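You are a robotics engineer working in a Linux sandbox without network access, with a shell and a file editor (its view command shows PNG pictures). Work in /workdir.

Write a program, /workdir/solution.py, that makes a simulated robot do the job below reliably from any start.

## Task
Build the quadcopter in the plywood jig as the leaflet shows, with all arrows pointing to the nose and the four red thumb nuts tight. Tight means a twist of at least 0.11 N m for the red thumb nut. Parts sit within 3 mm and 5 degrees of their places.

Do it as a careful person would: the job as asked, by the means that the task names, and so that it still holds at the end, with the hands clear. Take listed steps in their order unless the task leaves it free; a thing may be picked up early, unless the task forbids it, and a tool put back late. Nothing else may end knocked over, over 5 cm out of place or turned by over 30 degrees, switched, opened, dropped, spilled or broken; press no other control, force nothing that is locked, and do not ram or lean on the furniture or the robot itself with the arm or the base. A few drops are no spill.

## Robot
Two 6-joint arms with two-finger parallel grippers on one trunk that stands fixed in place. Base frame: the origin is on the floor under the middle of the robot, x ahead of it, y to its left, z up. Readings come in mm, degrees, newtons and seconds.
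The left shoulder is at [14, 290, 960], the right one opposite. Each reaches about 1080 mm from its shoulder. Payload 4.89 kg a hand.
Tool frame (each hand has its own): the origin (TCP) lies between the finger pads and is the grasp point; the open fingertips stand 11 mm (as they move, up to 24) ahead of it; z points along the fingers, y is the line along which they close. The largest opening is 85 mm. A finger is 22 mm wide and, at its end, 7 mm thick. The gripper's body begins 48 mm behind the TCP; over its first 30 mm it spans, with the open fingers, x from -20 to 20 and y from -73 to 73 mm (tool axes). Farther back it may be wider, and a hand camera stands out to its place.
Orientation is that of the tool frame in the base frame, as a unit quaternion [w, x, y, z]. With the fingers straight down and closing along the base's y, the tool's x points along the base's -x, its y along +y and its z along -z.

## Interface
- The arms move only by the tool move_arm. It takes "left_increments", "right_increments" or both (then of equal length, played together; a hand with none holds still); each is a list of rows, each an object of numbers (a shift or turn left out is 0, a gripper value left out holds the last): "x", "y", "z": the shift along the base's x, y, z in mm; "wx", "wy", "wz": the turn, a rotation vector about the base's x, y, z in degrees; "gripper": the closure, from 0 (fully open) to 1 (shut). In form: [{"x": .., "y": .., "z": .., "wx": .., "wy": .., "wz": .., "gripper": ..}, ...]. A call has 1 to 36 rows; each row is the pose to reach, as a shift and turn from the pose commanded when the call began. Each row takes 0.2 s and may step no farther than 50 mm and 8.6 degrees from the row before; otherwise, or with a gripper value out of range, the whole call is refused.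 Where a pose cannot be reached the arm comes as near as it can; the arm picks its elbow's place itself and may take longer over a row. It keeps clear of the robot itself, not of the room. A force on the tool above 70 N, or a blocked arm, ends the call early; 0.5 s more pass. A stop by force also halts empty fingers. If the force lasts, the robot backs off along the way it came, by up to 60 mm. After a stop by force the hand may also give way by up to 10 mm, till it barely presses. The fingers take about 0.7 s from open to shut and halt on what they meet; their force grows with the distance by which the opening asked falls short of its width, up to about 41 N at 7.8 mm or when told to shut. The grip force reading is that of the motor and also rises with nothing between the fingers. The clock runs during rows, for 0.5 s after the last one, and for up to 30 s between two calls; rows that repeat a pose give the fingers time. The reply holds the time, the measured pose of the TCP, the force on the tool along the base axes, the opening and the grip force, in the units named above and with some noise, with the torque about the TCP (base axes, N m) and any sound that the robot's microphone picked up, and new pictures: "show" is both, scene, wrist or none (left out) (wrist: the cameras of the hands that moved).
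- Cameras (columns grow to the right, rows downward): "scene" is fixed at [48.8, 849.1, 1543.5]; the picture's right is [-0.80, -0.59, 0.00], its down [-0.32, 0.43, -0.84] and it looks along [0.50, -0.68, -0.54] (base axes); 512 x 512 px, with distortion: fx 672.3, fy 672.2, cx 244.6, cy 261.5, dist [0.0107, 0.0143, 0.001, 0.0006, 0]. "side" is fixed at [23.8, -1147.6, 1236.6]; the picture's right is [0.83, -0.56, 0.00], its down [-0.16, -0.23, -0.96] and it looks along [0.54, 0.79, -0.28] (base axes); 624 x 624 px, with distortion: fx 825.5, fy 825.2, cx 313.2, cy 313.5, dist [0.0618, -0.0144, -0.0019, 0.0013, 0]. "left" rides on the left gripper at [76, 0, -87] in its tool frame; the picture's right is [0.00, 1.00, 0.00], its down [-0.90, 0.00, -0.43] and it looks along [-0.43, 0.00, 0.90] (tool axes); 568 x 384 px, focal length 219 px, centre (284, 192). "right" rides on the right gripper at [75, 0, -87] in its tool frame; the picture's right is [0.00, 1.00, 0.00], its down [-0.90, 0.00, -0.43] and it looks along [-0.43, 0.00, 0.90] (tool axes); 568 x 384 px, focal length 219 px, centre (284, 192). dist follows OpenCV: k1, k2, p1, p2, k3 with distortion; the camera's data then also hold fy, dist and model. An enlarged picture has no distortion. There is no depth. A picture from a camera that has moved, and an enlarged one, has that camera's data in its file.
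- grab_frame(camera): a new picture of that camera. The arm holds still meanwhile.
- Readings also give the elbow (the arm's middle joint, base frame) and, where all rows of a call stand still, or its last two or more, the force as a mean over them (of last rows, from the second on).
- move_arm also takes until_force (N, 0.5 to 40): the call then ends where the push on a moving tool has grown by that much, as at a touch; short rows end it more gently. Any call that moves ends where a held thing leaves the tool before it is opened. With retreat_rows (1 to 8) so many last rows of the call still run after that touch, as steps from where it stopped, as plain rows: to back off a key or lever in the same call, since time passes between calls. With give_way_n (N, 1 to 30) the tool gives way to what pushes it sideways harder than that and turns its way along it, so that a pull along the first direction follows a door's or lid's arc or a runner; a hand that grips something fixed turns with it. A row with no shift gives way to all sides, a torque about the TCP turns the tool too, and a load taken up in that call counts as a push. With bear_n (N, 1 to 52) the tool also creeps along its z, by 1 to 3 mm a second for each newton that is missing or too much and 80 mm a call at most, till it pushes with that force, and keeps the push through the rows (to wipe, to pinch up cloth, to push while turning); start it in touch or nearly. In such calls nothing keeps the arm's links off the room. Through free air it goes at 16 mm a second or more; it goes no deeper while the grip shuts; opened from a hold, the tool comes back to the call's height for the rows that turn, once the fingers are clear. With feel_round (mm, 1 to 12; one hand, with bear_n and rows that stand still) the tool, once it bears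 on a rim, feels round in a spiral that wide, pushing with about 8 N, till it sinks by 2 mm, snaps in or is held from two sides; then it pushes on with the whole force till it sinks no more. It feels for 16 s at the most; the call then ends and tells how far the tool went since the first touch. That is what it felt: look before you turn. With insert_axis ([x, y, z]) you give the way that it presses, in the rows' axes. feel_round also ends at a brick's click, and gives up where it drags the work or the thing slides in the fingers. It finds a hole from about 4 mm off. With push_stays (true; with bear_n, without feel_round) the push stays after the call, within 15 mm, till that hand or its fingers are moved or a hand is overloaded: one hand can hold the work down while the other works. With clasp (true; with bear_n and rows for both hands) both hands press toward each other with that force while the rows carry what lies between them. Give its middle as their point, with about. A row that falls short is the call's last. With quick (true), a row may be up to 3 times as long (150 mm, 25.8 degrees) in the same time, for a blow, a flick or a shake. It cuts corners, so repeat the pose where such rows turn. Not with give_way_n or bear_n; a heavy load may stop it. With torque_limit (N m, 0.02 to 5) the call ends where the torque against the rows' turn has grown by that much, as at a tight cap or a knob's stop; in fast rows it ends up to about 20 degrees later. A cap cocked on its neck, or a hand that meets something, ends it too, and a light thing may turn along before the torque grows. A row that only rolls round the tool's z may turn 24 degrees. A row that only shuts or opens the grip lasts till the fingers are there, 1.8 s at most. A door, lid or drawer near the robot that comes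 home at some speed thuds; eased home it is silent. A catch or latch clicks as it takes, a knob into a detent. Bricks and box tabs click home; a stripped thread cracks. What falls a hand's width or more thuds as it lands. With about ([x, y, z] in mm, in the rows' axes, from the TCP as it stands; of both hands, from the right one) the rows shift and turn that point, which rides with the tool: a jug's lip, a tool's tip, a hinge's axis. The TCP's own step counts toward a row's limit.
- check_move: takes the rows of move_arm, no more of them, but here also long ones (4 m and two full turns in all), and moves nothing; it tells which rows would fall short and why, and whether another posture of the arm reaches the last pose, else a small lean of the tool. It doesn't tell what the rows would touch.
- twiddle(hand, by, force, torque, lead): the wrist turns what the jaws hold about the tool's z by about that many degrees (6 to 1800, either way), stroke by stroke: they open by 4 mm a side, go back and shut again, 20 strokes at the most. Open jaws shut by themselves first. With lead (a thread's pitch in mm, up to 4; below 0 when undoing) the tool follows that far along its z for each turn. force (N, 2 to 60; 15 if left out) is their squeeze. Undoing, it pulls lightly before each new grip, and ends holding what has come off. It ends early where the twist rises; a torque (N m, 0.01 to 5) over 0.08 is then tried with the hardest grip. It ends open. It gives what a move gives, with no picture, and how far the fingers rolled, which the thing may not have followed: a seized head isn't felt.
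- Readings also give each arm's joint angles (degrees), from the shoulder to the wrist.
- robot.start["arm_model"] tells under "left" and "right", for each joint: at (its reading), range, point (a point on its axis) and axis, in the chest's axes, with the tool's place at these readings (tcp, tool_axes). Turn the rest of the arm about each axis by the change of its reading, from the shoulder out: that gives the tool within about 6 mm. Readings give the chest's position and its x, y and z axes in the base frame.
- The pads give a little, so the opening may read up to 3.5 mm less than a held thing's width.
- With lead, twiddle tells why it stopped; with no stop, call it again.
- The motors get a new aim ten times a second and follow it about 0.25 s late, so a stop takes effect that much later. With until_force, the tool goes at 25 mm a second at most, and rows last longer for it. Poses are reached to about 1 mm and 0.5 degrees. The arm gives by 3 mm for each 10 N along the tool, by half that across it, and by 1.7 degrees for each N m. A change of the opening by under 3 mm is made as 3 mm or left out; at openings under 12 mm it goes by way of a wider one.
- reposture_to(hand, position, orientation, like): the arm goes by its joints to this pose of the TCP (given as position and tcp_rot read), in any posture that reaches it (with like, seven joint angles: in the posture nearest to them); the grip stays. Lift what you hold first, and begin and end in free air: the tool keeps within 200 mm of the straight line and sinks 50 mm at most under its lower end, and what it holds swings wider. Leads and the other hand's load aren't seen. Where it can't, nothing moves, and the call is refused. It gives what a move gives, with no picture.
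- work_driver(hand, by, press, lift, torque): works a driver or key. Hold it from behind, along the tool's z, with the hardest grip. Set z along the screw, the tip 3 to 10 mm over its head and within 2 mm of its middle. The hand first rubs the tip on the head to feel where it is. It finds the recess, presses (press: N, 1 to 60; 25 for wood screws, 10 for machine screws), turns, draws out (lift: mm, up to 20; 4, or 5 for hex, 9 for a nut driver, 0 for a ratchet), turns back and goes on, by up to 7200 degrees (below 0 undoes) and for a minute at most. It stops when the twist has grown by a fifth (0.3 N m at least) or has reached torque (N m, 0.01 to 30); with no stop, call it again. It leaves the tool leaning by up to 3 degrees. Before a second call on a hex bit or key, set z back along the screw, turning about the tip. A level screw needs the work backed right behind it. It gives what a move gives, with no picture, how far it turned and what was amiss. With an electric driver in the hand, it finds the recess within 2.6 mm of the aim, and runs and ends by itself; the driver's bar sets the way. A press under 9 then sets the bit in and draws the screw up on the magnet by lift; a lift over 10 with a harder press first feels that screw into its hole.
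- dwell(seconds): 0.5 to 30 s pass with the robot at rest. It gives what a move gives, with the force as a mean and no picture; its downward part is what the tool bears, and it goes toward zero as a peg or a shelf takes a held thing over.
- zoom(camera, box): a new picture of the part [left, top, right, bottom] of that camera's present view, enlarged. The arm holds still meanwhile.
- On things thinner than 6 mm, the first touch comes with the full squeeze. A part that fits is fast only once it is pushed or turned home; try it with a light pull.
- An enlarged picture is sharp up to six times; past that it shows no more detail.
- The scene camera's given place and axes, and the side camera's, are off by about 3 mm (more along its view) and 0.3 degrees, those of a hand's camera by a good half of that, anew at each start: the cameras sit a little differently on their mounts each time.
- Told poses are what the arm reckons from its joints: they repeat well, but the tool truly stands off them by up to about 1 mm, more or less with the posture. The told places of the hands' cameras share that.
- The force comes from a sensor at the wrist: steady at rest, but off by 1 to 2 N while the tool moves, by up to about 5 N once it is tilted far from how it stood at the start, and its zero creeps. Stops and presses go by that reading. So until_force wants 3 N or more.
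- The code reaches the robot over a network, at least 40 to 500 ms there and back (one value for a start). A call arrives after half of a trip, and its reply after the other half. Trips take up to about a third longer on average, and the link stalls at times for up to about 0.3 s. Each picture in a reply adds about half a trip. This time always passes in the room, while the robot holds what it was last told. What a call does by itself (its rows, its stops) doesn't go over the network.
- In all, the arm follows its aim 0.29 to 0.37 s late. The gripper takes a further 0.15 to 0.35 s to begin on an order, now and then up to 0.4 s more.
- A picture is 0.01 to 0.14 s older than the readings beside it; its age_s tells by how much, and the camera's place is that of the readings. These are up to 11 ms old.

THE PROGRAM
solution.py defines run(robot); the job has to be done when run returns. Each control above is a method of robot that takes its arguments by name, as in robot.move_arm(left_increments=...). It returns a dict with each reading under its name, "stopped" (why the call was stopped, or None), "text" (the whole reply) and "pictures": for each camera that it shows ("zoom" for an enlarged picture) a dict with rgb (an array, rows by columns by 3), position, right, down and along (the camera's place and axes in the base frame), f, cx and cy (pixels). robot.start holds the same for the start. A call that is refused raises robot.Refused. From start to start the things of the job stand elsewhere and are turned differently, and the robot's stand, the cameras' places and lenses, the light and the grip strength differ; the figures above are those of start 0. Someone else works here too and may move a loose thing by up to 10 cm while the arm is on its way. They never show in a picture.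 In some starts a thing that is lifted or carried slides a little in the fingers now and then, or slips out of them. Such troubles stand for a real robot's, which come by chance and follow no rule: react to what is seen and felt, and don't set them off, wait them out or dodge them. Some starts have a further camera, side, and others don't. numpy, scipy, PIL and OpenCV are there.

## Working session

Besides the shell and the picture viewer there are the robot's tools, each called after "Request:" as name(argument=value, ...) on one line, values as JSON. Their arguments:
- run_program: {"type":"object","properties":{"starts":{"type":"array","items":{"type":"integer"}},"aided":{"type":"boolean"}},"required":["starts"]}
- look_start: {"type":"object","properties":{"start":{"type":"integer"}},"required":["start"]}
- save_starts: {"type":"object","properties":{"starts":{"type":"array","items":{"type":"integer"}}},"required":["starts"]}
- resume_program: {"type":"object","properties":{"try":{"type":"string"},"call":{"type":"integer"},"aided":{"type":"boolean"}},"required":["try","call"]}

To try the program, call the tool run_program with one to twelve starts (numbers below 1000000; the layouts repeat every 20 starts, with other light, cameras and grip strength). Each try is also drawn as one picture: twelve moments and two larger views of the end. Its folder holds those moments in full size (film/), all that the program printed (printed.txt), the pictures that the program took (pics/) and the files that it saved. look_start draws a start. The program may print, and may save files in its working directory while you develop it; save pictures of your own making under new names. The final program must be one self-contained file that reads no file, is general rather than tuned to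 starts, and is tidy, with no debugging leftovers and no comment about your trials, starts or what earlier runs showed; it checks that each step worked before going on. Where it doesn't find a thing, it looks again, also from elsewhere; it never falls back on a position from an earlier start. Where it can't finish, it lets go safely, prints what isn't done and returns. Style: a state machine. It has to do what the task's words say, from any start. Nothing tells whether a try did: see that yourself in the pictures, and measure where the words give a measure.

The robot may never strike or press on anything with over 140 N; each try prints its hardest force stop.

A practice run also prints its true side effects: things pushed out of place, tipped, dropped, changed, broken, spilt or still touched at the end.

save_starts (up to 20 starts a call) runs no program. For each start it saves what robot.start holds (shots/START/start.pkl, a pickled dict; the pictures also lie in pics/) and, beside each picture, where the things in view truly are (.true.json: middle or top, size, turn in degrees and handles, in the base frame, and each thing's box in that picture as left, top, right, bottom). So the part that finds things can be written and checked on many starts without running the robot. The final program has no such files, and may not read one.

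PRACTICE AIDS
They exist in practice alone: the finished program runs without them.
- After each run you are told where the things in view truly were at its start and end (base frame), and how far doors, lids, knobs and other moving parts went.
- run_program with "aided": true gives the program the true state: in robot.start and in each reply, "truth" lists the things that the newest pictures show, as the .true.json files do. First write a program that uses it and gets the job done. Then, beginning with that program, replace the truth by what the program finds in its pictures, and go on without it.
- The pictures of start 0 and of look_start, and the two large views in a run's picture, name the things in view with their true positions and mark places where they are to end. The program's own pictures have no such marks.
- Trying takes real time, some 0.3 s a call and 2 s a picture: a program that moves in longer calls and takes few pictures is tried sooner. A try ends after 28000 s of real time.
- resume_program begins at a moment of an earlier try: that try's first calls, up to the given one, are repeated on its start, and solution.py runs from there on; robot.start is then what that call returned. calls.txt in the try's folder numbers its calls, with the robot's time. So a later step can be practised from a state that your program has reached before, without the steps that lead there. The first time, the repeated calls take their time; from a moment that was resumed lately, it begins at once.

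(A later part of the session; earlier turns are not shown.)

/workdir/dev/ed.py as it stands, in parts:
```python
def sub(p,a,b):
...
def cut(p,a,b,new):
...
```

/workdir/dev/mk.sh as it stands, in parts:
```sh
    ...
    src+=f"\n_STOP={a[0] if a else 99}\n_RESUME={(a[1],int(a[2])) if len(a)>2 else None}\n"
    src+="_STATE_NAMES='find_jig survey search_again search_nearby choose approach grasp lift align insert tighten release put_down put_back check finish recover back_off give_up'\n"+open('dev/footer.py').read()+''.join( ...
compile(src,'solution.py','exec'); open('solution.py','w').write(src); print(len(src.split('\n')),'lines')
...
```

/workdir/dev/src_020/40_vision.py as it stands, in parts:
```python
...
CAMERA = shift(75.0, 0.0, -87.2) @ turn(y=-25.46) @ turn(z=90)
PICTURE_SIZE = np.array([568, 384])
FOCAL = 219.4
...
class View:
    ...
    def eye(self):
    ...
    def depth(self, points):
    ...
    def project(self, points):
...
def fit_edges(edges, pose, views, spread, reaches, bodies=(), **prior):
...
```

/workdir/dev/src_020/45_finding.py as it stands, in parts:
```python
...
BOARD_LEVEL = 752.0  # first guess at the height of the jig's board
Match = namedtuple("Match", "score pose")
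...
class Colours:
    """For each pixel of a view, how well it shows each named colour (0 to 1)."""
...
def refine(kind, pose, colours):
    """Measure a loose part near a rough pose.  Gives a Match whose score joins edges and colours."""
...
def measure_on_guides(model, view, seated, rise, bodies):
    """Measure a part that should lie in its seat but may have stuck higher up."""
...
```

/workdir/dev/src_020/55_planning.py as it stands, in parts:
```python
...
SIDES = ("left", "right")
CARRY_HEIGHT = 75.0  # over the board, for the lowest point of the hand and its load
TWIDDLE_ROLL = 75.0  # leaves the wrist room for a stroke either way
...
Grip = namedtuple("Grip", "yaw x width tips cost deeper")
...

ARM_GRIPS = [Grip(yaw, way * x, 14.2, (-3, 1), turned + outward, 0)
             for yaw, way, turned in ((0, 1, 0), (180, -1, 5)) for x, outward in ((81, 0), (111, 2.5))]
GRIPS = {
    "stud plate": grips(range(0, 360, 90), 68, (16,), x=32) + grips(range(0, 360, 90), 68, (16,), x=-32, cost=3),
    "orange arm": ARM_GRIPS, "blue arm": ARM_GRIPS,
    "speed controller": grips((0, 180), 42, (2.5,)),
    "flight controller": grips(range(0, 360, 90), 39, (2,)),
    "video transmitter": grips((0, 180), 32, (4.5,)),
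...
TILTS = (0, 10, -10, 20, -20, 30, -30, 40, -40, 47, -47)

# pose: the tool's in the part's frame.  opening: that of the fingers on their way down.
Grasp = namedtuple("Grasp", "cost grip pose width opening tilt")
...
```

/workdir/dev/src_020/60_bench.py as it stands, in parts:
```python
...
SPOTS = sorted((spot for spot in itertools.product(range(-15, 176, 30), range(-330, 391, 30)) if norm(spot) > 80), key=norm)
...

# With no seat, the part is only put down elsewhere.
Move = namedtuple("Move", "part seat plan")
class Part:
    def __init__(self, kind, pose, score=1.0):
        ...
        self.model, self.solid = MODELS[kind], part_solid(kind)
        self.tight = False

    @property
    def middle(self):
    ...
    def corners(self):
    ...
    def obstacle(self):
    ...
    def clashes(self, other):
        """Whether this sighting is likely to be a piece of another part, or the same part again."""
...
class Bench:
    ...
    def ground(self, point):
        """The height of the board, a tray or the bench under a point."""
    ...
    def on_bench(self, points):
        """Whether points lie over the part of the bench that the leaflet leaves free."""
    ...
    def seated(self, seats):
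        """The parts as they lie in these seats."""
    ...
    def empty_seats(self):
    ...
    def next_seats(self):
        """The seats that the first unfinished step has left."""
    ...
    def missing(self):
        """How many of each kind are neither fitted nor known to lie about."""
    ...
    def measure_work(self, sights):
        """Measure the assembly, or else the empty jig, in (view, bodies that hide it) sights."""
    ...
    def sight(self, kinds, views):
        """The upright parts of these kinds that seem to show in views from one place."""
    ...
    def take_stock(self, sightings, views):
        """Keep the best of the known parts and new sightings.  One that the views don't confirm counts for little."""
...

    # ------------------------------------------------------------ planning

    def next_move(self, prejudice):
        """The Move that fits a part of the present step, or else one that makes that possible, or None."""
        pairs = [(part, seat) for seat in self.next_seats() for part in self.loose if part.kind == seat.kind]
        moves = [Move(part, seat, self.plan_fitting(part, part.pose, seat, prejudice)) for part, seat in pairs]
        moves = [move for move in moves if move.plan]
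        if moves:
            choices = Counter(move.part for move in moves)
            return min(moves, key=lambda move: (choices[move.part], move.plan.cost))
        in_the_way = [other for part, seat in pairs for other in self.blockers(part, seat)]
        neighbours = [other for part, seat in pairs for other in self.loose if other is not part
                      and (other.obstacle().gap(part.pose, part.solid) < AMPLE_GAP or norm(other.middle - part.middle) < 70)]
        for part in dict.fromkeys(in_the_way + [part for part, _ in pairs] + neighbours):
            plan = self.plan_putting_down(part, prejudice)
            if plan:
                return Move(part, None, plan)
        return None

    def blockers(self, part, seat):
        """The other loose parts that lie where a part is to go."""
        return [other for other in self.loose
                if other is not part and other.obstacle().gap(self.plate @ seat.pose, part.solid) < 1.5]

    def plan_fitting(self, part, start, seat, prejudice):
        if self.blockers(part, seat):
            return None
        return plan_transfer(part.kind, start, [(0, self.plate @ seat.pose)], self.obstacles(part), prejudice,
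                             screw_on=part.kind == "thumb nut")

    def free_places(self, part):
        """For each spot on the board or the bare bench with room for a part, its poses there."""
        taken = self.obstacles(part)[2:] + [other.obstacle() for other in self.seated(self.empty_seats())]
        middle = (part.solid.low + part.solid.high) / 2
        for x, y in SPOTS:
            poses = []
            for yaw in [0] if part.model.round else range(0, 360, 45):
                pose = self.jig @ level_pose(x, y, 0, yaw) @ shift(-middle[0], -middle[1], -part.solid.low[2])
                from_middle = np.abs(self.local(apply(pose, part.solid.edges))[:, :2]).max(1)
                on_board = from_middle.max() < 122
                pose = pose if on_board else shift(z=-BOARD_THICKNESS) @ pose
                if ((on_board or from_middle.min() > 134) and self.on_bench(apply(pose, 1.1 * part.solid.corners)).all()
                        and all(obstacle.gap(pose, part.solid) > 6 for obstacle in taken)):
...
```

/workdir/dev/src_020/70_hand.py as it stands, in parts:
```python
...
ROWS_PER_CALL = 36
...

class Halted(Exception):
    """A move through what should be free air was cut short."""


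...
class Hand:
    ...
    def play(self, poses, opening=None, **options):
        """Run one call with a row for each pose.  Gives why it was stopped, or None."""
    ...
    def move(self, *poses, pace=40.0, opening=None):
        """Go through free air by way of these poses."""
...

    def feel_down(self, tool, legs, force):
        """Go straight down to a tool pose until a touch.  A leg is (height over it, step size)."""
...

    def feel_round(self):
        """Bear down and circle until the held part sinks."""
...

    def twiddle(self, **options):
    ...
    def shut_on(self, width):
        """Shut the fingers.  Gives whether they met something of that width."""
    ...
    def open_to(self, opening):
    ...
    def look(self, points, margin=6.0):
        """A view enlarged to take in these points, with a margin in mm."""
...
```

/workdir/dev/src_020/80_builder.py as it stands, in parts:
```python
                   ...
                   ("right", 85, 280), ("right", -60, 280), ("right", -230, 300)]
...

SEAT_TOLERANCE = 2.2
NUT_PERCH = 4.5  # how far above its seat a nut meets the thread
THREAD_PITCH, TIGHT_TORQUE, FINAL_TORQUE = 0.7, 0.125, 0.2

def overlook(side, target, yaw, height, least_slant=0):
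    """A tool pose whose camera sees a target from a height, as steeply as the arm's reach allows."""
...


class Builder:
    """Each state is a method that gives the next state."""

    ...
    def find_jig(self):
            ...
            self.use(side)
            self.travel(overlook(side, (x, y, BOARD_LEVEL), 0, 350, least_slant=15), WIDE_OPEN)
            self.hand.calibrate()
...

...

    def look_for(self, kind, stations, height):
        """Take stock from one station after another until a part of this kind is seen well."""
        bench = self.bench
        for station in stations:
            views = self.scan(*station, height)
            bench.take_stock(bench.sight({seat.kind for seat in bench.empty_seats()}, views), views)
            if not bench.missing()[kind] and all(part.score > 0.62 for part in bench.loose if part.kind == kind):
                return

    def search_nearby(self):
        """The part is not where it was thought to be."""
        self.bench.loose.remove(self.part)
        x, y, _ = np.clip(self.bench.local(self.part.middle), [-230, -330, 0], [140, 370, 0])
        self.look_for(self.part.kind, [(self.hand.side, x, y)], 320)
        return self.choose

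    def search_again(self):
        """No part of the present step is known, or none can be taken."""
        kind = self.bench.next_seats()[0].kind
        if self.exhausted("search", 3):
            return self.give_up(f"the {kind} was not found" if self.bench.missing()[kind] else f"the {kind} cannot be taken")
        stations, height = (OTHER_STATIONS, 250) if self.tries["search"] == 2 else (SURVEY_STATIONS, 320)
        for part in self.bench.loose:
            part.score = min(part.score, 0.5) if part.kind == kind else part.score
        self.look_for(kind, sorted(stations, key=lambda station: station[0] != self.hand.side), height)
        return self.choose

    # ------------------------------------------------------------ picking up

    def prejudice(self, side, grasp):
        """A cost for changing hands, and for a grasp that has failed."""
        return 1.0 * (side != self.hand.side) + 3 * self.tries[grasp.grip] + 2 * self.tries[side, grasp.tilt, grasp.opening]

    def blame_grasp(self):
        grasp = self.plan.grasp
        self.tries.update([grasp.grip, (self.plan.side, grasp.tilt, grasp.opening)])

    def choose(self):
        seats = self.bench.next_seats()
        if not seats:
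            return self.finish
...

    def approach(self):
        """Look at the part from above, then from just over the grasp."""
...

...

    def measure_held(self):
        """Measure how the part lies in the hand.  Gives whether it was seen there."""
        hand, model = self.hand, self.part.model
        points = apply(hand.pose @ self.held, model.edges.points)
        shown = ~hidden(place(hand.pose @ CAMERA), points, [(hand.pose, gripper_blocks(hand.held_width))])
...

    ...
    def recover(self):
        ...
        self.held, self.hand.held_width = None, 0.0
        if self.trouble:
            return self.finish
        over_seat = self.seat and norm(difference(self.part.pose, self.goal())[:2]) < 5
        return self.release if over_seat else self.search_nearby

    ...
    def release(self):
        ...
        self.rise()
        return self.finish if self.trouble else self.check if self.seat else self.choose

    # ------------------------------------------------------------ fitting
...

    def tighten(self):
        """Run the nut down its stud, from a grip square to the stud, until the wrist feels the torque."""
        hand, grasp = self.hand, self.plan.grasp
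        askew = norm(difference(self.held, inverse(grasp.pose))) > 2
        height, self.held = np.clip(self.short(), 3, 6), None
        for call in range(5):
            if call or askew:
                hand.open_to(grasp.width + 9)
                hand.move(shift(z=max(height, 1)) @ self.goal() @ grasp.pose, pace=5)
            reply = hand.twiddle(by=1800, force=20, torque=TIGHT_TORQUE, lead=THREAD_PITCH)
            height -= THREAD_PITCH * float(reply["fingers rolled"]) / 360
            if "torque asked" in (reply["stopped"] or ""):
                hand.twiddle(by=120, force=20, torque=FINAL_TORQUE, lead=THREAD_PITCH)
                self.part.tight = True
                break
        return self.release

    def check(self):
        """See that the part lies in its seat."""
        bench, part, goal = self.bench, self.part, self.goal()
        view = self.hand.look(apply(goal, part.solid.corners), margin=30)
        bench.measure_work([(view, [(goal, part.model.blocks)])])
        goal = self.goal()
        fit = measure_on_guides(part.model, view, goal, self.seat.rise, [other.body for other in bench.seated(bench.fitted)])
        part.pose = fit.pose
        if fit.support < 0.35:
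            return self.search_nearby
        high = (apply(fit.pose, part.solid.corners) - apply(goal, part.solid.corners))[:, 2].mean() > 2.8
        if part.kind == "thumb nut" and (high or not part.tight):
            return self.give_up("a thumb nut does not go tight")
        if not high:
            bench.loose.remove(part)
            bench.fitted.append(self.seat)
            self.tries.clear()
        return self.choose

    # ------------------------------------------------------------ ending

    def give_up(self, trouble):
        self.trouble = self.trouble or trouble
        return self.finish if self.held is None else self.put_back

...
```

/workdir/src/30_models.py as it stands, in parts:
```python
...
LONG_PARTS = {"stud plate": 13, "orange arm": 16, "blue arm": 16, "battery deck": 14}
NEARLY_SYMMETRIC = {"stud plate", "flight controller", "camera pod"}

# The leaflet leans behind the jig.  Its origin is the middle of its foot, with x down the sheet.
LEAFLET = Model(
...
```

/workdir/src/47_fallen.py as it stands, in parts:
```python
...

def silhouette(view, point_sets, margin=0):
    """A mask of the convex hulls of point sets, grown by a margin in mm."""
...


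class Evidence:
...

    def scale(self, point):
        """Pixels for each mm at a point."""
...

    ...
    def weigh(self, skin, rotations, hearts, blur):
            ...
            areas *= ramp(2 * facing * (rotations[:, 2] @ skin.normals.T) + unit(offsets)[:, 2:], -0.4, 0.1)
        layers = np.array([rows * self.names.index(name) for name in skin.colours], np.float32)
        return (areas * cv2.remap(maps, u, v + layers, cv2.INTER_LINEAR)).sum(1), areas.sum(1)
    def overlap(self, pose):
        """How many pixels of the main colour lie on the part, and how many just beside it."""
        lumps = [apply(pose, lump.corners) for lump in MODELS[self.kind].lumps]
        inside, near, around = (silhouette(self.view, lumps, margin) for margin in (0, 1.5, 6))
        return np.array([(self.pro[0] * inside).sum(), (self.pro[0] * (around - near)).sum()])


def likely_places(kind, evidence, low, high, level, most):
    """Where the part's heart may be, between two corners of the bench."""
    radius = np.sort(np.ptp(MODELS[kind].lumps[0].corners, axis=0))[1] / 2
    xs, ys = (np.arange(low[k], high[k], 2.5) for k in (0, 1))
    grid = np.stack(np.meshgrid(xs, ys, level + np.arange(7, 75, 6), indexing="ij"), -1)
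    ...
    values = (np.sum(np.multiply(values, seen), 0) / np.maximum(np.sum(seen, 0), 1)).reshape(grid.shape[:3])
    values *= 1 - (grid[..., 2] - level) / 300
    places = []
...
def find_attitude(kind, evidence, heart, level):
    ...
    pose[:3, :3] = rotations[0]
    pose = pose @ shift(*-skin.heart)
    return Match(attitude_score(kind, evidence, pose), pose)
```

View /workdir/v/a.png

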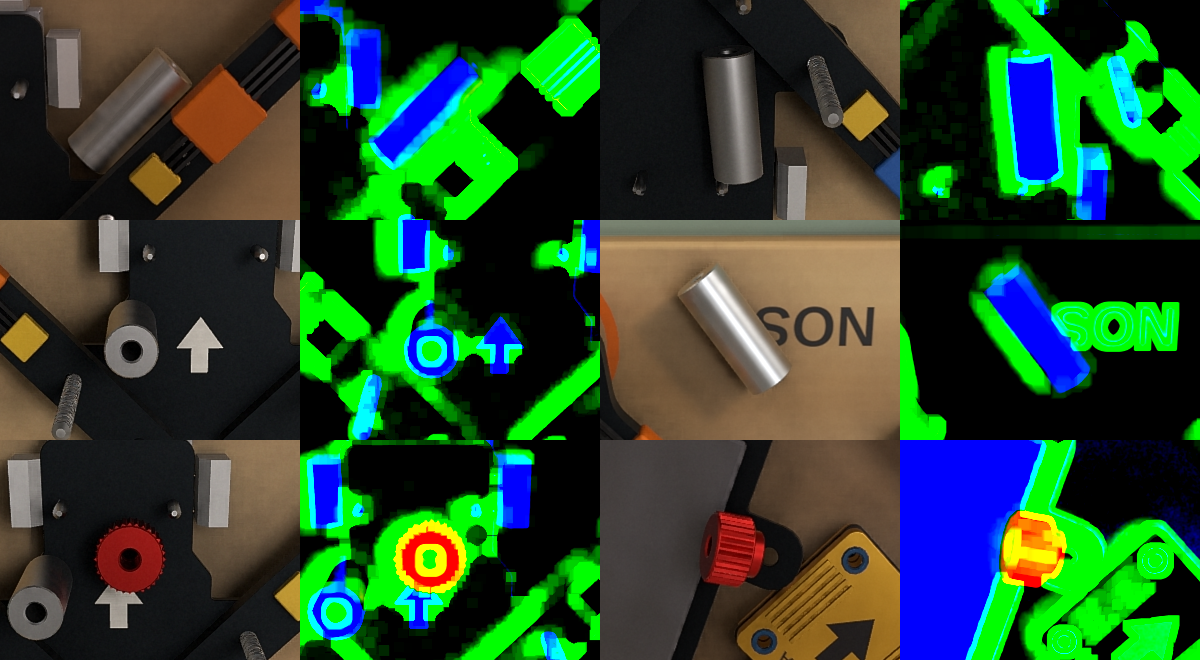

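```bash
cd /workdir/dev; python - <<'E'
from ed import *
cut('47_fallen.py','def silhouette','    def scale','''def painting(view, layers, margin=0):
    """A picture of (label, points) layers: each one's convex hull, grown by a margin in mm, over those before."""
    image = np.zeros(view.rgb.shape[:2], np.uint8)
    for label, points in layers:
        depths = view.depth(points)
        if depths.min() > 10:
            hull = cv2.convexHull(np.rint(view.project(points)).astype(np.int32))
            cv2.fillConvexPoly(image, hull, label)
            cv2.polylines(image, [hull], True, label, int(2 * margin * view.focal / depths.mean()) + 1)
    return image


class Evidence:
    """What a view says for and against a part's colours, pixel by pixel.

    A colour that the known (pose, lumps) things account for says nothing.
    """

    def __init__(self, kind, view, known):
        self.kind, self.view, shades = kind, view, Colours(view)
        self.layer = {name: k for k, name in enumerate(dict.fromkeys(lump.colour for lump in MODELS[kind].lumps))}
        layers = [(1 + self.layer.get(lump.colour, -1), apply(pose, lump.corners)) for pose, lumps in known for lump in lumps]
        labels = painting(view, sorted(layers, key=lambda layer: layer[1][:, 2].max()), margin=1.5)
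        self.pro = np.array([shades.free * shades[name] * (labels != 1 + k) for name, k in self.layer.items()])
        self.con = np.array([shades.free * (1 - shades[name]) for name in self.layer])

''')
sub('47_fallen.py','rows * self.names.index(name) for','rows * self.layer[name] for')
cut('47_fallen.py','        lumps = [apply(pose, lump.corners)','        return np.array([(self.pro[0] * inside)','''        layers = [(1, apply(pose, lump.corners)) for lump in MODELS[self.kind].lumps]
        inside, near, around = (painting(self.view, layers, margin) for margin in (0, 1.5, 6))
''')
sub('47_fallen.py','''    pose = pose @ shift(*-skin.heart)
    return Match(attitude_score(kind, evidence, pose), pose)
''','''    pose = pose @ shift(*-skin.heart)
    if kind == "spacer" and lean(pose) > 90:
        pose = pose @ END_FOR_END
    if MODELS[kind].round:  # with its y level
        pose = pose @ turn(z=np.degrees(np.arctan2(pose[2, 1], pose[2, 0])))
    return Match(attitude_score(kind, evidence, pose), pose)


def polish(kind, pose, views, bodies):
    """The Fit of the edges of a part that is about upright.  It is taken to be level unless the edges say otherwise."""
    top = MODELS[kind].lumps[0].corners
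    pivot = shift(*top.mean(0)[:2], top[:, 2].max())
    edges, start = moved(MODELS[kind].edges, inverse(pivot)), pose @ pivot
    fits = []
    for guess, freedom in ((level_pose(*place(start), heading(start)), 0.1), (start, 5)):
        for variant in (np.eye(4), inverse(pivot) @ turn(z=180) @ pivot)[:1 + (kind in NEARLY_SYMMETRIC)]:
            fit = fit_edges(edges, guess @ variant, views, (2, 2, 2, freedom, freedom, 4), (3, 2, 1.5, 1, 0.6, 0.4), bodies)
            fits.append((fit.support - 0.012 * freedom, fit._replace(pose=fit.pose @ inverse(pivot))))
    return max(fits, key=lambda pair: pair[0])[1]
''')
sub('30_models.py','''NEARLY_SYMMETRIC = {"stud plate", "flight controller", "camera pod"}
''','''NEARLY_SYMMETRIC = {"stud plate", "flight controller", "camera pod"}
END_FOR_END = shift(z=SPACER_HEIGHT) @ turn(x=180)  # a spacer is the same either way up
''')

# ---- planning
cut('55_planning.py','ARM_GRIPS = [','GRIPS = {','''ARM_GRIPS = [Grip(yaw, way * x, 14.2, (0, 2), turned + outward, 3)
             for yaw, way, turned in ((0, 1, 0), (180, -1, 5)) for x, outward in ((81, 0), (111, 2.5))]
''')
cut('55_planning.py','# pose: the tool',None,'''OPENINGS = ((14, 0), (7, 1.5))  # how much wider than the part the fingers come down, and the cost of that

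# A part that no grip suits is pinched from any side, at a point and along one of its axes, to be set down anew.
Pinch = namedtuple("Pinch", "point axis width deeper", defaults=[2.0])
ARM_PINCHES = [Pinch((150, 0, 20), "x", 32)] + [Pinch((x, 0, 3.5), *way) for x in (81, 111) for way in (("y", 14.2), ("z", 8))]
PINCHES = {
    "stud plate": [Pinch((x, 0, 1), "y", width) for x, width in ((0, 46), (-60, 46), (63, 36))],
    "orange arm": ARM_PINCHES, "blue arm": ARM_PINCHES,
    "speed controller": [Pinch((x, 0, 5), "y", 42) for x in (-10, 0, 10)] + [Pinch((-5, 0, 5), "x", 52)],
    "flight controller": [Pinch((0, 0, z), axis, 39) for axis in "xy" for z in (2, 4.5)],
    "video transmitter": [Pinch((0, 0, 6), "y", 32), Pinch((3, 0, 6), "z", 13)] + [Pinch((0, y, 6), "x", 28) for y in (-11, 11)],
    "camera pod": [Pinch((0, 0, 14), "y", 35), Pinch((5.5, 0, 12), "x", 33), Pinch((0, 0, 12), "z", 24.5)],
    "spacer": [Pinch((0, 0, z), "y", 12) for z in (15, 21, 26)] + [Pinch((0, 0, 15), "z", 30)],
    "battery deck": [Pinch((x, 0, 1), "y", 46) for x in (-60, 0, 60)],
    "thumb nut": [Pinch((0, 0, z), "y", 15.5) for z in (4, 7.5, 11)] + [Pinch((0, 0, 6), "z", 12)]}
PAD_POINTS = [(0, 9), (0, 4), (4, 6), (-4, 6), (7.3, 3.6), (-7.3, 3.6)]  # across the pad, and back from its tip

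# start, goal: the part's poses, in the variants of its symmetry that suit the grasp.
Plan = namedtuple("Plan", "cost side grasp start goal")


class Grasp:
    """A way to hold a part.  pose: the tool's in the part's frame.  opening: that of the fingers on their way down."""

    def __init__(self, cost, grip, pose, opening, tilt):
        self.cost, self.grip, self.pose, self.opening, self.tilt = cost, grip, pose, opening, tilt
        self.width, self.is_pinch = grip.width, isinstance(grip, Pinch)

    def clears(self, itself):
        return itself.gap(self.pose, hand_solid(self.opening, self.opening)) > 2


@functools.cache
def grasps(kind):
    """All ways to hold a part for fitting it, best first."""
    itself, found = Obstacle(np.eye(4), part_solid(kind)), []
    for grip, tilt, (slack, tightness) in itertools.product(GRIPS[kind], TILTS, OPENINGS):
        for rank, tips in enumerate(grip.tips):
            lowest_corner = np.array([6 * np.clip(tilt / 30, -1, 1), 0, -FINGER_WIDTH / 2 * abs(np.sin(np.radians(tilt)))])
            pose = (turn(z=grip.yaw) @ shift(*([grip.x, 0, tips] - lowest_corner)) @ turn(y=tilt)
                    @ FINGERS_DOWN @ shift(z=-fingertip_lead(grip.width)))
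            cost = grip.cost + 1.5 * rank + tightness + 2 * bool(tilt) + 0.6 * (tilt / 10) ** 2
            found.append(Grasp(cost, grip, pose, grip.width + slack, tilt))
    return sorted((grasp for grasp in found if grasp.clears(itself)), key=lambda grasp: grasp.cost)


@functools.cache
def pinches(kind):
    """All ways to hold a part for setting it down, best first."""
    itself, found = Obstacle(np.eye(4), part_solid(kind)), []
    onto_axis = {"x": turn(z=90), "y": np.eye(4), "z": turn(x=90)}
    for pinch, flip, tilt, (across, back), (slack, tightness) in itertools.product(
            PINCHES[kind], (0, 180), range(-165, 181, 15), PAD_POINTS, OPENINGS):
        pose = (shift(*pinch.point) @ onto_axis[pinch.axis] @ turn(z=flip) @ turn(y=tilt)
                @ FINGERS_DOWN @ shift(across, 0, back - fingertip_lead(pinch.width)))
        found.append(Grasp(tightness + 0.2 * (abs(across) + 9 - back), pinch, pose, pinch.width + slack, tilt))
    return sorted((grasp for grasp in found if grasp.clears(itself)), key=lambda grasp: grasp.cost)


def variants(kind, pose):
    """The poses in which a part looks and fits the same."""
    turns = range(0, 360, 15) if MODELS[kind].round else (0, 180) if kind == "battery deck" else (0,)
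    return [pose @ turn(z=angle) for angle in turns]


def best_site(kind, side, sites, grasp, obstacles, bound=np.inf, full_roll=FULL_ROLL):
    """The cheapest (cost, pose), below a bound, among (cost, pose) sites of a part held by a grasp."""
    reachable = []
    for cost, pose in sites:
        tool = pose @ grasp.pose
        slope, down = abs(tool[2, 1]), -tool[2, 2]
        if slope < 0.5 and down > 0.42:
            lift = BOARD_LEVEL + CARRY_HEIGHT + 7 - apply(pose, part_solid(kind).corners)[:, 2].min()
            cost += 8 * slope + 10 * (1 - down) ** 2 + max(strain(side, tool, full_roll), strain(side, shift(z=lift) @ tool))
            reachable.append((cost, pose, tool))
    best = (np.inf, None)
    for cost, pose, tool in sorted(reachable, key=lambda site: site[0]):
        if cost >= min(bound, best[0] - 0.3):
            break
        cost += crowding(tool, hand_solid(grasp.width, grasp.opening), obstacles)
        if cost < best[0]:
            best = (cost, pose)
    return best


class Transfers:
    """The ways to carry a part away from a pose with one hand.  prejudice(side, grasp) is a further cost."""

    def __init__(self, kind, start, obstacles, prejudice=lambda side, grasp: 0):
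        self.kind, self.obstacles, self.prejudice = kind, obstacles, prejudice
        ends = (start, start @ END_FOR_END) if kind == "spacer" else (start,)
        starts = [(0, pose) for end in ends for pose in variants(kind, end)]
        self.pick = functools.cache(lambda side, grasp: best_site(kind, side, starts, grasp, obstacles))

    def best(self, choices, goals, screw_on=False):
        """The best Plan with one of these grasps to one of the (cost, pose) goals, or None."""
        goals = [(cost, variant) for cost, pose in goals for variant in variants(self.kind, pose)]
        best = Plan(60.0, None, None, None, None)
        for grasp, side in itertools.product(choices, SIDES):
            cost = grasp.cost + self.prejudice(side, grasp)
            if cost >= best.cost or (screw_on and grasp.tilt):
                continue
            pick_cost, pick = self.pick(side, grasp)
            cost += pick_cost
            if cost < best.cost:
                goal_cost, goal = best_site(self.kind, side, goals, grasp, self.obstacles, best.cost - cost,
                                            TWIDDLE_ROLL if screw_on else FULL_ROLL)
                if cost + goal_cost < best.cost:
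                    best = Plan(cost + goal_cost, side, grasp, pick, goal)
        return best if best.side else None
''')

# ---- bench
sub('60_bench.py','''# With no seat, the part''','''TOPPLED = 35.0  # the lean beyond which a part is not known by its edges
UPRIGHT, ON_ITS_SIDE = [np.eye(4)], [turn(x=90), turn(x=-90)]
LETTING_GO = shift(z=6)  # a pinched part may be let go this far above the ground

# With no seat, the part''')
sub('60_bench.py','''        self.tight = False

''','''        self.fallen = self.tight = False

    @property
    def toppled(self):
        return lean(self.pose) > TOPPLED

    @property
    def heart(self):
        return apply(self.pose, self.model.lumps[0].corners.mean(0))

''')
sub('60_bench.py','''    # ------------------------------------------------------------ planning
''','''    def evidence(self, kind, views, *but):
        known = [(self.jig, JIG.lumps)] + [(part.pose, part.model.lumps) for part in self.seated(self.fitted) + self.loose
                                           if part not in but]
        return [Evidence(kind, view, known) for view in views]

    def strays(self, kind, views, point, radius, most):
        """What may be an unaccounted part of a kind, in any attitude, around a point."""
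        evidence = self.evidence(kind, views)
        matches = [find_attitude(kind, evidence, heart, self.level)
                   for heart in likely_places(kind, evidence, point, radius, self.level, self.on_bench, most)]
        return sorted((Part(kind, pose, score) for score, pose in matches if score > 0.25), key=lambda part: -part.score)

    def identify(self, stray, views):
        """The part that close views from several sides show near a stray, or None."""
        parts = self.strays(stray.kind, views, stray.heart, 50, 3)
        if not parts:
            return None
        part = parts[0]
        if not part.toppled:
            fit = polish(part.kind, part.pose, views, [other.body for other in self.seated(self.fitted)])
            if fit.support > 0.5:
                part.pose, part.score = fit.pose, max(part.score, fit.support)
        lowest = min(apply(part.pose, np.concatenate([lump.corners for lump in part.model.lumps])), key=lambda point: point[2])
        if abs(lowest[2] - self.ground(lowest)) < 2.5:
            part.pose = shift(z=self.ground(lowest) - lowest[2]) @ part.pose
        return part if part.score > 0.5 else None

    # ------------------------------------------------------------ planning
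''')
sub('47_fallen.py','''def likely_places(kind, evidence, low, high, level, most):
    """Where the part's heart may be, between two corners of the bench."""
    radius = np.sort(np.ptp(MODELS[kind].lumps[0].corners, axis=0))[1] / 2
    xs, ys = (np.arange(low[k], high[k], 2.5) for k in (0, 1))''','''def likely_places(kind, evidence, middle, reach, level, allowed, most):
    """Where the part's heart may be, in a square of the bench.  allowed(points) rules places out."""
    radius = np.sort(np.ptp(MODELS[kind].lumps[0].corners, axis=0))[1] / 2
    xs, ys = (middle[k] + np.arange(-reach, reach, 3.0) for k in (0, 1))''')
sub('47_fallen.py','values *= 1 - (grid[..., 2] - level) / 300','values *= allowed(grid) * (1 - (grid[..., 2] - level) / 300)')
cut('60_bench.py','    def next_move(',None,'''    def next_move(self, prejudice):
        """The Move that fits a part of the present step, or else one that makes that possible, or None."""
        wanted = [part for part in self.loose if part.kind in (seat.kind for seat in self.next_seats())]
        fallen = [part for part in wanted if part.fallen]
        return (fallen and self.move_one_of(fallen, prejudice)) or self.move_one_of(wanted, prejudice)

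    def move_one_of(self, parts, prejudice):
        pairs = [(part, seat) for seat in self.next_seats() for part in parts if part.kind == seat.kind]
        transfers = functools.cache(lambda part: Transfers(part.kind, part.pose, self.obstacles(part), prejudice))
        moves = [Move(part, seat, self.plan_fitting(part, transfers(part), seat)) for part, seat in pairs if not part.toppled]
        moves = [move for move in moves if move.plan]
        if moves:
            choices = Counter(move.part for move in moves)
            return min(moves, key=lambda move: (choices[move.part], move.plan.cost))
        in_the_way = [other for part, seat in pairs for other in self.blockers(part, seat)]
        neighbours = [other for part in parts for other in self.loose if other is not part
                      and (other.obstacle().gap(part.pose, part.solid) < AMPLE_GAP or norm(other.middle - part.middle) < 70)]
        for part in dict.fromkeys(in_the_way + parts + neighbours):
            plan = self.plan_putting_down(part, transfers(part))
            if plan:
                return Move(part, None, plan)
        return None

    def blockers(self, part, seat):
        """The other loose parts that lie where a part is to go."""
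        return [other for other in self.loose
                if other is not part and other.obstacle().gap(self.plate @ seat.pose, part.solid) < 1.5]

    def plan_fitting(self, part, transfers, seat):
        if self.blockers(part, seat):
            return None
        return transfers.best(grasps(part.kind), [(0, self.plate @ seat.pose)], screw_on=part.kind == "thumb nut")

    def free_places(self, part, attitudes):
        """For each spot on the board or the bare bench with room for a part, its poses there."""
        taken = self.obstacles(part)[2:] + [other.obstacle() for other in self.seated(self.empty_seats())]
        middle = (part.solid.low + part.solid.high) / 2
        rests = [attitude @ shift(*-middle) for attitude in attitudes]
        rests = [shift(z=-apply(rest, part.solid.corners)[:, 2].min()) @ rest for rest in rests]
        yaws = [0] if part.model.round and attitudes is UPRIGHT else range(0, 360, 45)
        for x, y in SPOTS:
            poses = []
            for yaw, rest in itertools.product(yaws, rests):
                pose = self.jig @ level_pose(x, y, 0, yaw) @ rest
                from_middle = np.abs(self.local(apply(pose, part.solid.edges))[:, :2]).max(1)
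                on_board = from_middle.max() < 122
                pose = pose if on_board else shift(z=-BOARD_THICKNESS) @ pose
                if ((on_board or from_middle.min() > 134) and self.on_bench(apply(pose, 1.1 * part.solid.corners)).all()
                        and all(obstacle.gap(pose, part.solid) > 6 for obstacle in taken)):
                    poses.append(pose)
            if poses and norm((apply(poses[0], middle) - part.middle)[:2]) > 40:
                yield poses

    def plan_putting_down(self, part, transfers):
        """A plan to put a part down where it is in nobody's way, or None.

        It is to end upright where it can be taken to a seat, or else on its side where it can be set upright.
        """
        kind, obstacles = part.kind, transfers.obstacles
        seats = [seat for seat in self.empty_seats() if seat.kind == kind]
        upright = list(itertools.islice(self.free_places(part, UPRIGHT), 14))

        def to_a_seat(start):
            onward = Transfers(kind, start, obstacles)
            return next(filter(None, (self.plan_fitting(part, onward, seat) for seat in seats)), None)

        def to_upright(start):
            return Transfers(kind, start, obstacles).best(pinches(kind), [(0, LETTING_GO @ pose) for poses in upright[:3] for pose in poses])

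        return (self.plan_stopover(transfers, grasps(kind), upright, np.eye(4), to_a_seat)
                or self.plan_stopover(transfers, pinches(kind), upright, LETTING_GO, to_a_seat)
                or part.toppled and self.plan_stopover(
                    transfers, pinches(kind), itertools.islice(self.free_places(part, ON_ITS_SIDE), 6), LETTING_GO, to_upright))

    @staticmethod
    def plan_stopover(transfers, choices, places, above, plan_onward):
        """The best of the first few plans to one of these places from which there is a plan onward, or None."""
        options = []
        for poses in places:
            for plan in filter(None, (transfers.best(choices, [(0, above @ pose)]) for pose in poses)):
                plan = plan._replace(goal=inverse(above) @ plan.goal)
                onward = plan_onward(plan.goal)
                options += [(plan.cost + onward.cost, plan)] if onward else []
            if len(options) > 5:
                break
        return min(options, key=lambda option: option[0])[1] if options else None
''')

# ---- hand
cut('70_hand.py','    def feel_down(','    def feel_round','''    def feel_down(self, tool, legs, force, way=UP):
        """Go down along a line to a tool pose until a touch.  A leg is (height over it, step size)."""
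        heights = [(place(self.aim) - place(tool)) @ way] * 3
        for end, step in legs:
            if end < heights[-1]:
                heights += np.linspace(heights[-1], end, int(np.ceil((heights[-1] - end) / step)) + 1)[1:].tolist()
        path = [shift(*height * way) @ tool for height in heights]
        return any(self.play(path[first:first + ROWS_PER_CALL], until_force=force)
                   for first in range(0, len(path), ROWS_PER_CALL))

''')
sub('70_hand.py','''class Halted(Exception):''','''def share_in_view(tool, points):
    """How many of the points would be in the picture of a hand at this pose (0 to 1)."""
    local = apply(inverse(tool @ CAMERA), points)
    return (np.abs(FOCAL * local[:, :2]) < PICTURE_SIZE / 2 * local[:, 2:]).all(1).mean()


class Halted(Exception):''')

# ---- builder
cut('80_builder.py','def overlook(','class Builder','''def overlooks(target, yaw, height, least_slant=0):
    """Tool poses whose camera sees a target from a height, ever less steeply."""
    return [level_pose(*target, yaw) @ turn(y=-slant) @ shift(-45, 0, height / np.cos(np.radians(slant)))
            @ FINGERS_DOWN @ shift(*-place(CAMERA)) for slant in range(least_slant, 50, 5)]


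def overlook(side, *view):
    """The steepest of these poses that the arm's reach allows."""
    tools = overlooks(*view)
    return next((tool for tool in tools if strain(side, tool) < 2), tools[-1])


def way_up(tool):
    """The steepest direction that is square to the line on which the fingers close."""
    return unit(UP - tool[2, 1] * tool[:3, 1])


''')
sub('80_builder.py','0, 350, least_slant=15)','0, 350, 15)')
cut('80_builder.py','    def look_for(','    # ------------------------------------------------------------ picking up','''    def look_for(self, kind, stations, height):
        """Take stock from one station after another.  Gives whether all parts of this kind are known well."""
        bench = self.bench
        for station in stations:
            views = self.scan(*station, height)
            bench.take_stock(bench.sight({seat.kind for seat in bench.empty_seats()}, views), views)
            if not bench.missing()[kind] and all(part.score > WELL_SEEN for part in bench.loose if part.kind == kind):
                return True
        return False

    def station_over(self, part):
        x, y, _ = np.clip(self.bench.local(part.middle), [-230, -330, 0], [140, 370, 0])
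        return self.hand.side, x, y

    def search_nearby(self):
        """The part is not where it was thought to be: it may have been moved."""
        if self.part.fallen or self.exhausted("nearby", 1):
            return self.search_fallen
        self.bench.loose.remove(self.part)
        return self.choose if self.look_for(self.part.kind, [self.station_over(self.part)], 320) else self.search_fallen

    def search_again(self):
        """No part of the present step is known, or none can be taken."""
        kind = self.bench.next_seats()[0].kind
        if self.exhausted("search", 4):
            return self.give_up(f"the {kind} was not found" if self.bench.missing()[kind] else f"the {kind} cannot be taken")
        for part in self.bench.loose:
            part.score = min(part.score, 0.5) if part.kind == kind else part.score
        if self.tries["search"] == 3:
            self.part, self.seat = Part(kind, self.bench.jig), None
            return self.search_fallen
        stations, height = (OTHER_STATIONS, 250) if self.tries["search"] == 2 else (SURVEY_STATIONS, 320)
        self.look_for(kind, sorted(stations, key=lambda station: station[0] != self.hand.side), height)
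        return self.choose

    def search_fallen(self):
        """Look for the part in any attitude: where it was last, and then farther and farther off."""
        bench, lost, here = self.bench, self.part, self.station_over(self.part)
        bench.loose = [part for part in bench.loose if part.kind != lost.kind or part.score > WELL_SEEN and not part.clashes(lost)]
        for station in sorted([here, *SURVEY_STATIONS, *OTHER_STATIONS], key=lambda station: norm(np.subtract(station[1:], here[1:]))):
            if not bench.missing()[lost.kind]:
                break
            strays = bench.strays(lost.kind, self.scan(*station), apply(bench.jig, [*station[1:], 0]), 200, 6)
            strays.sort(key=lambda stray: norm(stray.middle - lost.middle) / 500 - stray.score)
            for part in filter(None, (bench.identify(stray, self.views_around(stray)) for stray in strays[:2])):
                self.part, part.fallen, part.tight = part, True, lost.tight
                bench.loose.append(part)
                return self.judge if self.seat else self.choose
        return self.choose

    def views_around(self, part):
        """Close views of a part from up to three sides."""
        yaw, height = heading(self.bench.jig) + 180, 230 if part.kind in LONG_PARTS else 170
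        obstacles, routes = self.bench.obstacles(), {side: [] for side in SIDES}
        for side, aside in itertools.product(SIDES, ((0, 0.65, 0), (-0.4, 0, 0), (0, -0.65, 0))):
            tools = map(self.raised, overlooks(part.middle + height * apply(turn(z=yaw), aside), yaw, height))
            routes[side] += itertools.islice(
                (tool for tool in tools if strain(side, tool) < 3 and not crowding(tool, hand_solid(0, WIDE_OPEN), obstacles)), 1)
        self.use(max(SIDES, key=lambda side: (len(routes[side]), side == self.hand.side)))
        views = []
        for tool in routes[self.hand.side]:
            self.travel(tool, WIDE_OPEN)
            views.append(self.hand.look(part.corners, margin=40))
        return views

''')
sub('80_builder.py','SEAT_TOLERANCE = 2.2\n','WELL_SEEN = 0.62\nSEAT_TOLERANCE = 2.2\n')
cut('80_builder.py','    def approach(','    def measure_held','''    def look_from_above(self):
        """A view of the part from a pose over the grasp that shows as much of it as may be."""
        hand, part, grasp = self.hand, self.part, self.plan.grasp
        obstacles, solid = self.bench.obstacles(), hand_solid(grasp.opening, grasp.opening)
        above = self.raised(self.plan.start @ grasp.pose)
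        aside = [shift(*up * UP - way * unit(above[:3, 0] * [1, 1, 0])) @ above for up in (0, 60) for way in (60, 30, 0)]
        aside = [pose for pose in aside if strain(hand.side, pose) < 6 and not crowding(pose, solid, obstacles)]
        points = apply(part.pose, part.model.edges.points)
        self.travel(max(aside + [above], key=lambda pose: min(share_in_view(pose, points), 0.8)), grasp.opening)
        return hand.look(part.corners, margin=25)

    def approach(self):
        """Look at the part from above, then from just over the grasp."""
        self.use(self.plan.side)
        hand, part, grasp, first = self.hand, self.part, self.plan.grasp, self.look_from_above()
        planned, variant = part.pose, inverse(part.pose) @ self.plan.start
        if part.toppled:
            score = attitude_score(part.kind, self.bench.evidence(part.kind, [first], part), planned)
        else:
            score, part.pose = refine(part.kind, planned, [Colours(first)])
        if score < (0.3 if part.fallen else 0.45):
            self.blame_grasp()
            return self.search_nearby
        if norm(difference(part.pose, planned)) > 7:
            return self.choose
        tool = part.pose @ variant @ grasp.pose
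        hover = shift(*22 * way_up(tool)) @ tool
        hand.move(self.raised(hover), hover)
        if not part.toppled:
            second = hand.look(part.corners)
            spread = (2, 2, 3, 2, 2, 3) if part.kind in LONG_PARTS else (2, 2, 2, 0.1, 0.1, 3)
            fit = fit_edges(part.model.edges, part.pose, [first, second], spread, (2, 1.5, 1, 0.6, 0.4))
            if fit_edges(part.model.edges, fit.pose, [second], (0.3,) * 6, (0.6, 0.4)).support < 0.4:
                self.blame_grasp()
                return self.search_fallen if self.exhausted("doubt", 1) else self.choose
            part.pose = fit.pose
        self.plan = self.plan._replace(start=part.pose @ variant)
        return self.grasp

    def grasp(self):
        hand, grasp = self.hand, self.plan.grasp
        tool = self.plan.start @ grasp.pose
        hand.feel_down(tool, [(4, 2.5), (-grasp.grip.deeper, 1.5)], 5, way_up(tool))
        if hand.pose[2, 3] - tool[2, 3] < 2:
            if hand.shut_on(grasp.width):
                held = inverse(hand.pose) @ self.plan.start
                centring = -place(held @ grasp.pose)[1]
                self.held = self.gripped = shift(y=centring) @ held
                return self.lift
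            hand.open_to(grasp.opening)
        self.blame_grasp()
        self.rise()
        return self.search_fallen if self.part.fallen else self.choose

''')
sub('80_builder.py','''        """Measure how the part lies in the hand.  Gives whether it was seen there."""
        hand, model = self.hand, self.part.model
''','''        """Measure how the part lies in the hand.  Gives whether it is there.  A pinched one is only felt."""
        hand, model = self.hand, self.part.model
        if self.plan.grasp.is_pinch:
            return True
''')
sub('80_builder.py','return self.release if over_seat else self.search_nearby','return self.release if over_seat else self.search_fallen')
sub('80_builder.py','''        return self.finish if self.trouble else self.check if self.seat else self.choose
''','''        if self.trouble:
            return self.finish
        return self.check if self.seat else self.search_fallen if self.plan.grasp.is_pinch else self.choose
''')
cut('80_builder.py','    def tighten(','    # ------------------------------------------------------------ ending','''    def tighten(self):
        """Run the nut down its stud, from a grip square to the stud, until the wrist feels the torque."""
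        hand, grasp = self.hand, self.plan.grasp
        square = self.held is not None and norm(difference(self.held, inverse(grasp.pose))) < 2
        height = np.clip(self.part.pose[2, 3] - self.goal()[2, 3] if self.held is None else self.short(), 3, 6)
        self.held = None
        for call in range(5):
            if call or not square:
                hand.open_to(grasp.width + 9)
                hand.move(shift(z=max(height, 1)) @ self.goal() @ grasp.pose, pace=5)
            reply = hand.twiddle(by=1800, force=20, torque=TIGHT_TORQUE, lead=THREAD_PITCH)
            height -= THREAD_PITCH * float(reply["fingers rolled"]) / 360
            if "torque asked" in (reply["stopped"] or ""):
                hand.twiddle(by=120, force=20, torque=FINAL_TORQUE, lead=THREAD_PITCH)
                self.part.tight = True
                break
        return self.release

    def check(self):
        """Look for the part on its guides."""
        bench, part, goal = self.bench, self.part, self.goal()
        view = self.hand.look(apply(goal, part.solid.corners), margin=30)
        bench.measure_work([(view, [(goal, part.model.blocks)])])
        fit = measure_on_guides(part.model, view, self.goal(), self.seat.rise, [other.body for other in bench.seated(bench.fitted)])
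        part.pose = fit.pose
        return self.judge if fit.support > 0.35 else self.search_fallen

    def judge(self):
        """Count the part as fitted if it lies in its seat, and a nut if it is tight there."""
        bench, part, goal = self.bench, self.part, self.goal()
        offset = (part.corners - apply(goal, part.solid.corners)).mean(0)
        angle = min(norm(difference(pose, goal)[3:]) for pose in variants(part.kind, part.pose))
        if norm(offset[:2]) > 3 or angle > 12:
            part.tight = False
        elif part.kind == "thumb nut" and offset[2] < self.seat.rise and (offset[2] > 2.8 or not part.tight):
            if self.exhausted("tighten", 3):
                return self.give_up("a thumb nut does not go tight")
            self.use(self.plan.side)
            self.travel(self.raised(goal @ self.plan.grasp.pose))
            return self.tighten
        elif offset[2] <= 2.8:
            bench.loose.remove(part)
            bench.fitted.append(self.seat)
            self.tries.clear()
        return self.choose

''')
E
sed -i 's/search_nearby choose/search_nearby search_fallen judge choose/' mk.sh
cat plan.py; grep -n "def bench_of" -A8 t39.py
```

```text
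from t39 import *
from multiprocessing import Pool
cv2.setNumThreads(1)
def simulate(B):
    out=''; side='left'; n=0; ok=True
    while B.next_seats():
        m=B.next_move(lambda s,g:1.0*(s!=side)); n+=1
        if not m or n>26:
            seat=B.next_seats()[0]; ps=[p for p in B.loose if p.kind==seat.kind]; ok&=not ps
            out+=f' !!{seat.kind}{[B.local(p.middle).round().tolist() for p in ps]}'; B.fitted.append(seat)
            if ps: B.loose.remove(ps[0])
            continue
        q=m.plan; side=q.side
        if q.cost>9 or not m.seat: out+=f" {''.join(w[0] for w in m.part.kind.split())}:{'' if m.seat else '~'}{q.side[0].upper()}{q.grasp.tilt or ''}/{q.cost:.0f}"
        if m.seat: B.loose.remove(m.part); B.fitted.append(m.seat)
        else: m.part.pose=q.goal; out+=str(B.local(m.part.middle)[:2].round().astype(int).tolist()).replace(' ','')
    return ok,out
def one(s):
    t0=time.time(); ok,out=simulate(bench_of(pickle.load(open(f'/workdir/dev/b/{s}.pkl','rb'))))
    return f'{s}:{out}  [{time.time()-t0:.0f}s]'
if __name__=='__main__':
    for o in Pool(2).imap(one,sys.argv[1:] or list(range(20))+['018_start24']): print(o,flush=True)
2:def bench_of(st):
3-    B=Bench(st['jig']); B.plate,B.leaflet,B.trays=st['plate'],st['leaflet'],st['trays']
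4-    B.loose=[Part(*x) for x in st['loose']]; B.fitted=[SEATS[i] for i in st["fitted"]]; return B
5-if __name__=='__main__':
6-  L=pickle.load(open('/workdir/runs/018_start24/log.pkl','rb')); B=bench_of(L['states'][-1])
7-  p=[p for p in B.loose if p.kind=='orange arm'][0]; seat=B.open_seats()[0]; print(place(p.pose),heading(p.pose),heading(B.plate@seat.pose))
8-  for g in grasps('orange arm')[:14]:
9-    print(g.tilt,g.opening,round(g.cost,1),[(np.round(posture(s,P@g.pose)).tolist(),round(crowding(P@g.pose,hand_solid(g.width,g.opening),B.obstacles(but=p)),1)) for s in SIDES for P in (p.pose,B.plate@seat.pose)])
10-  for s in (22,25):
```

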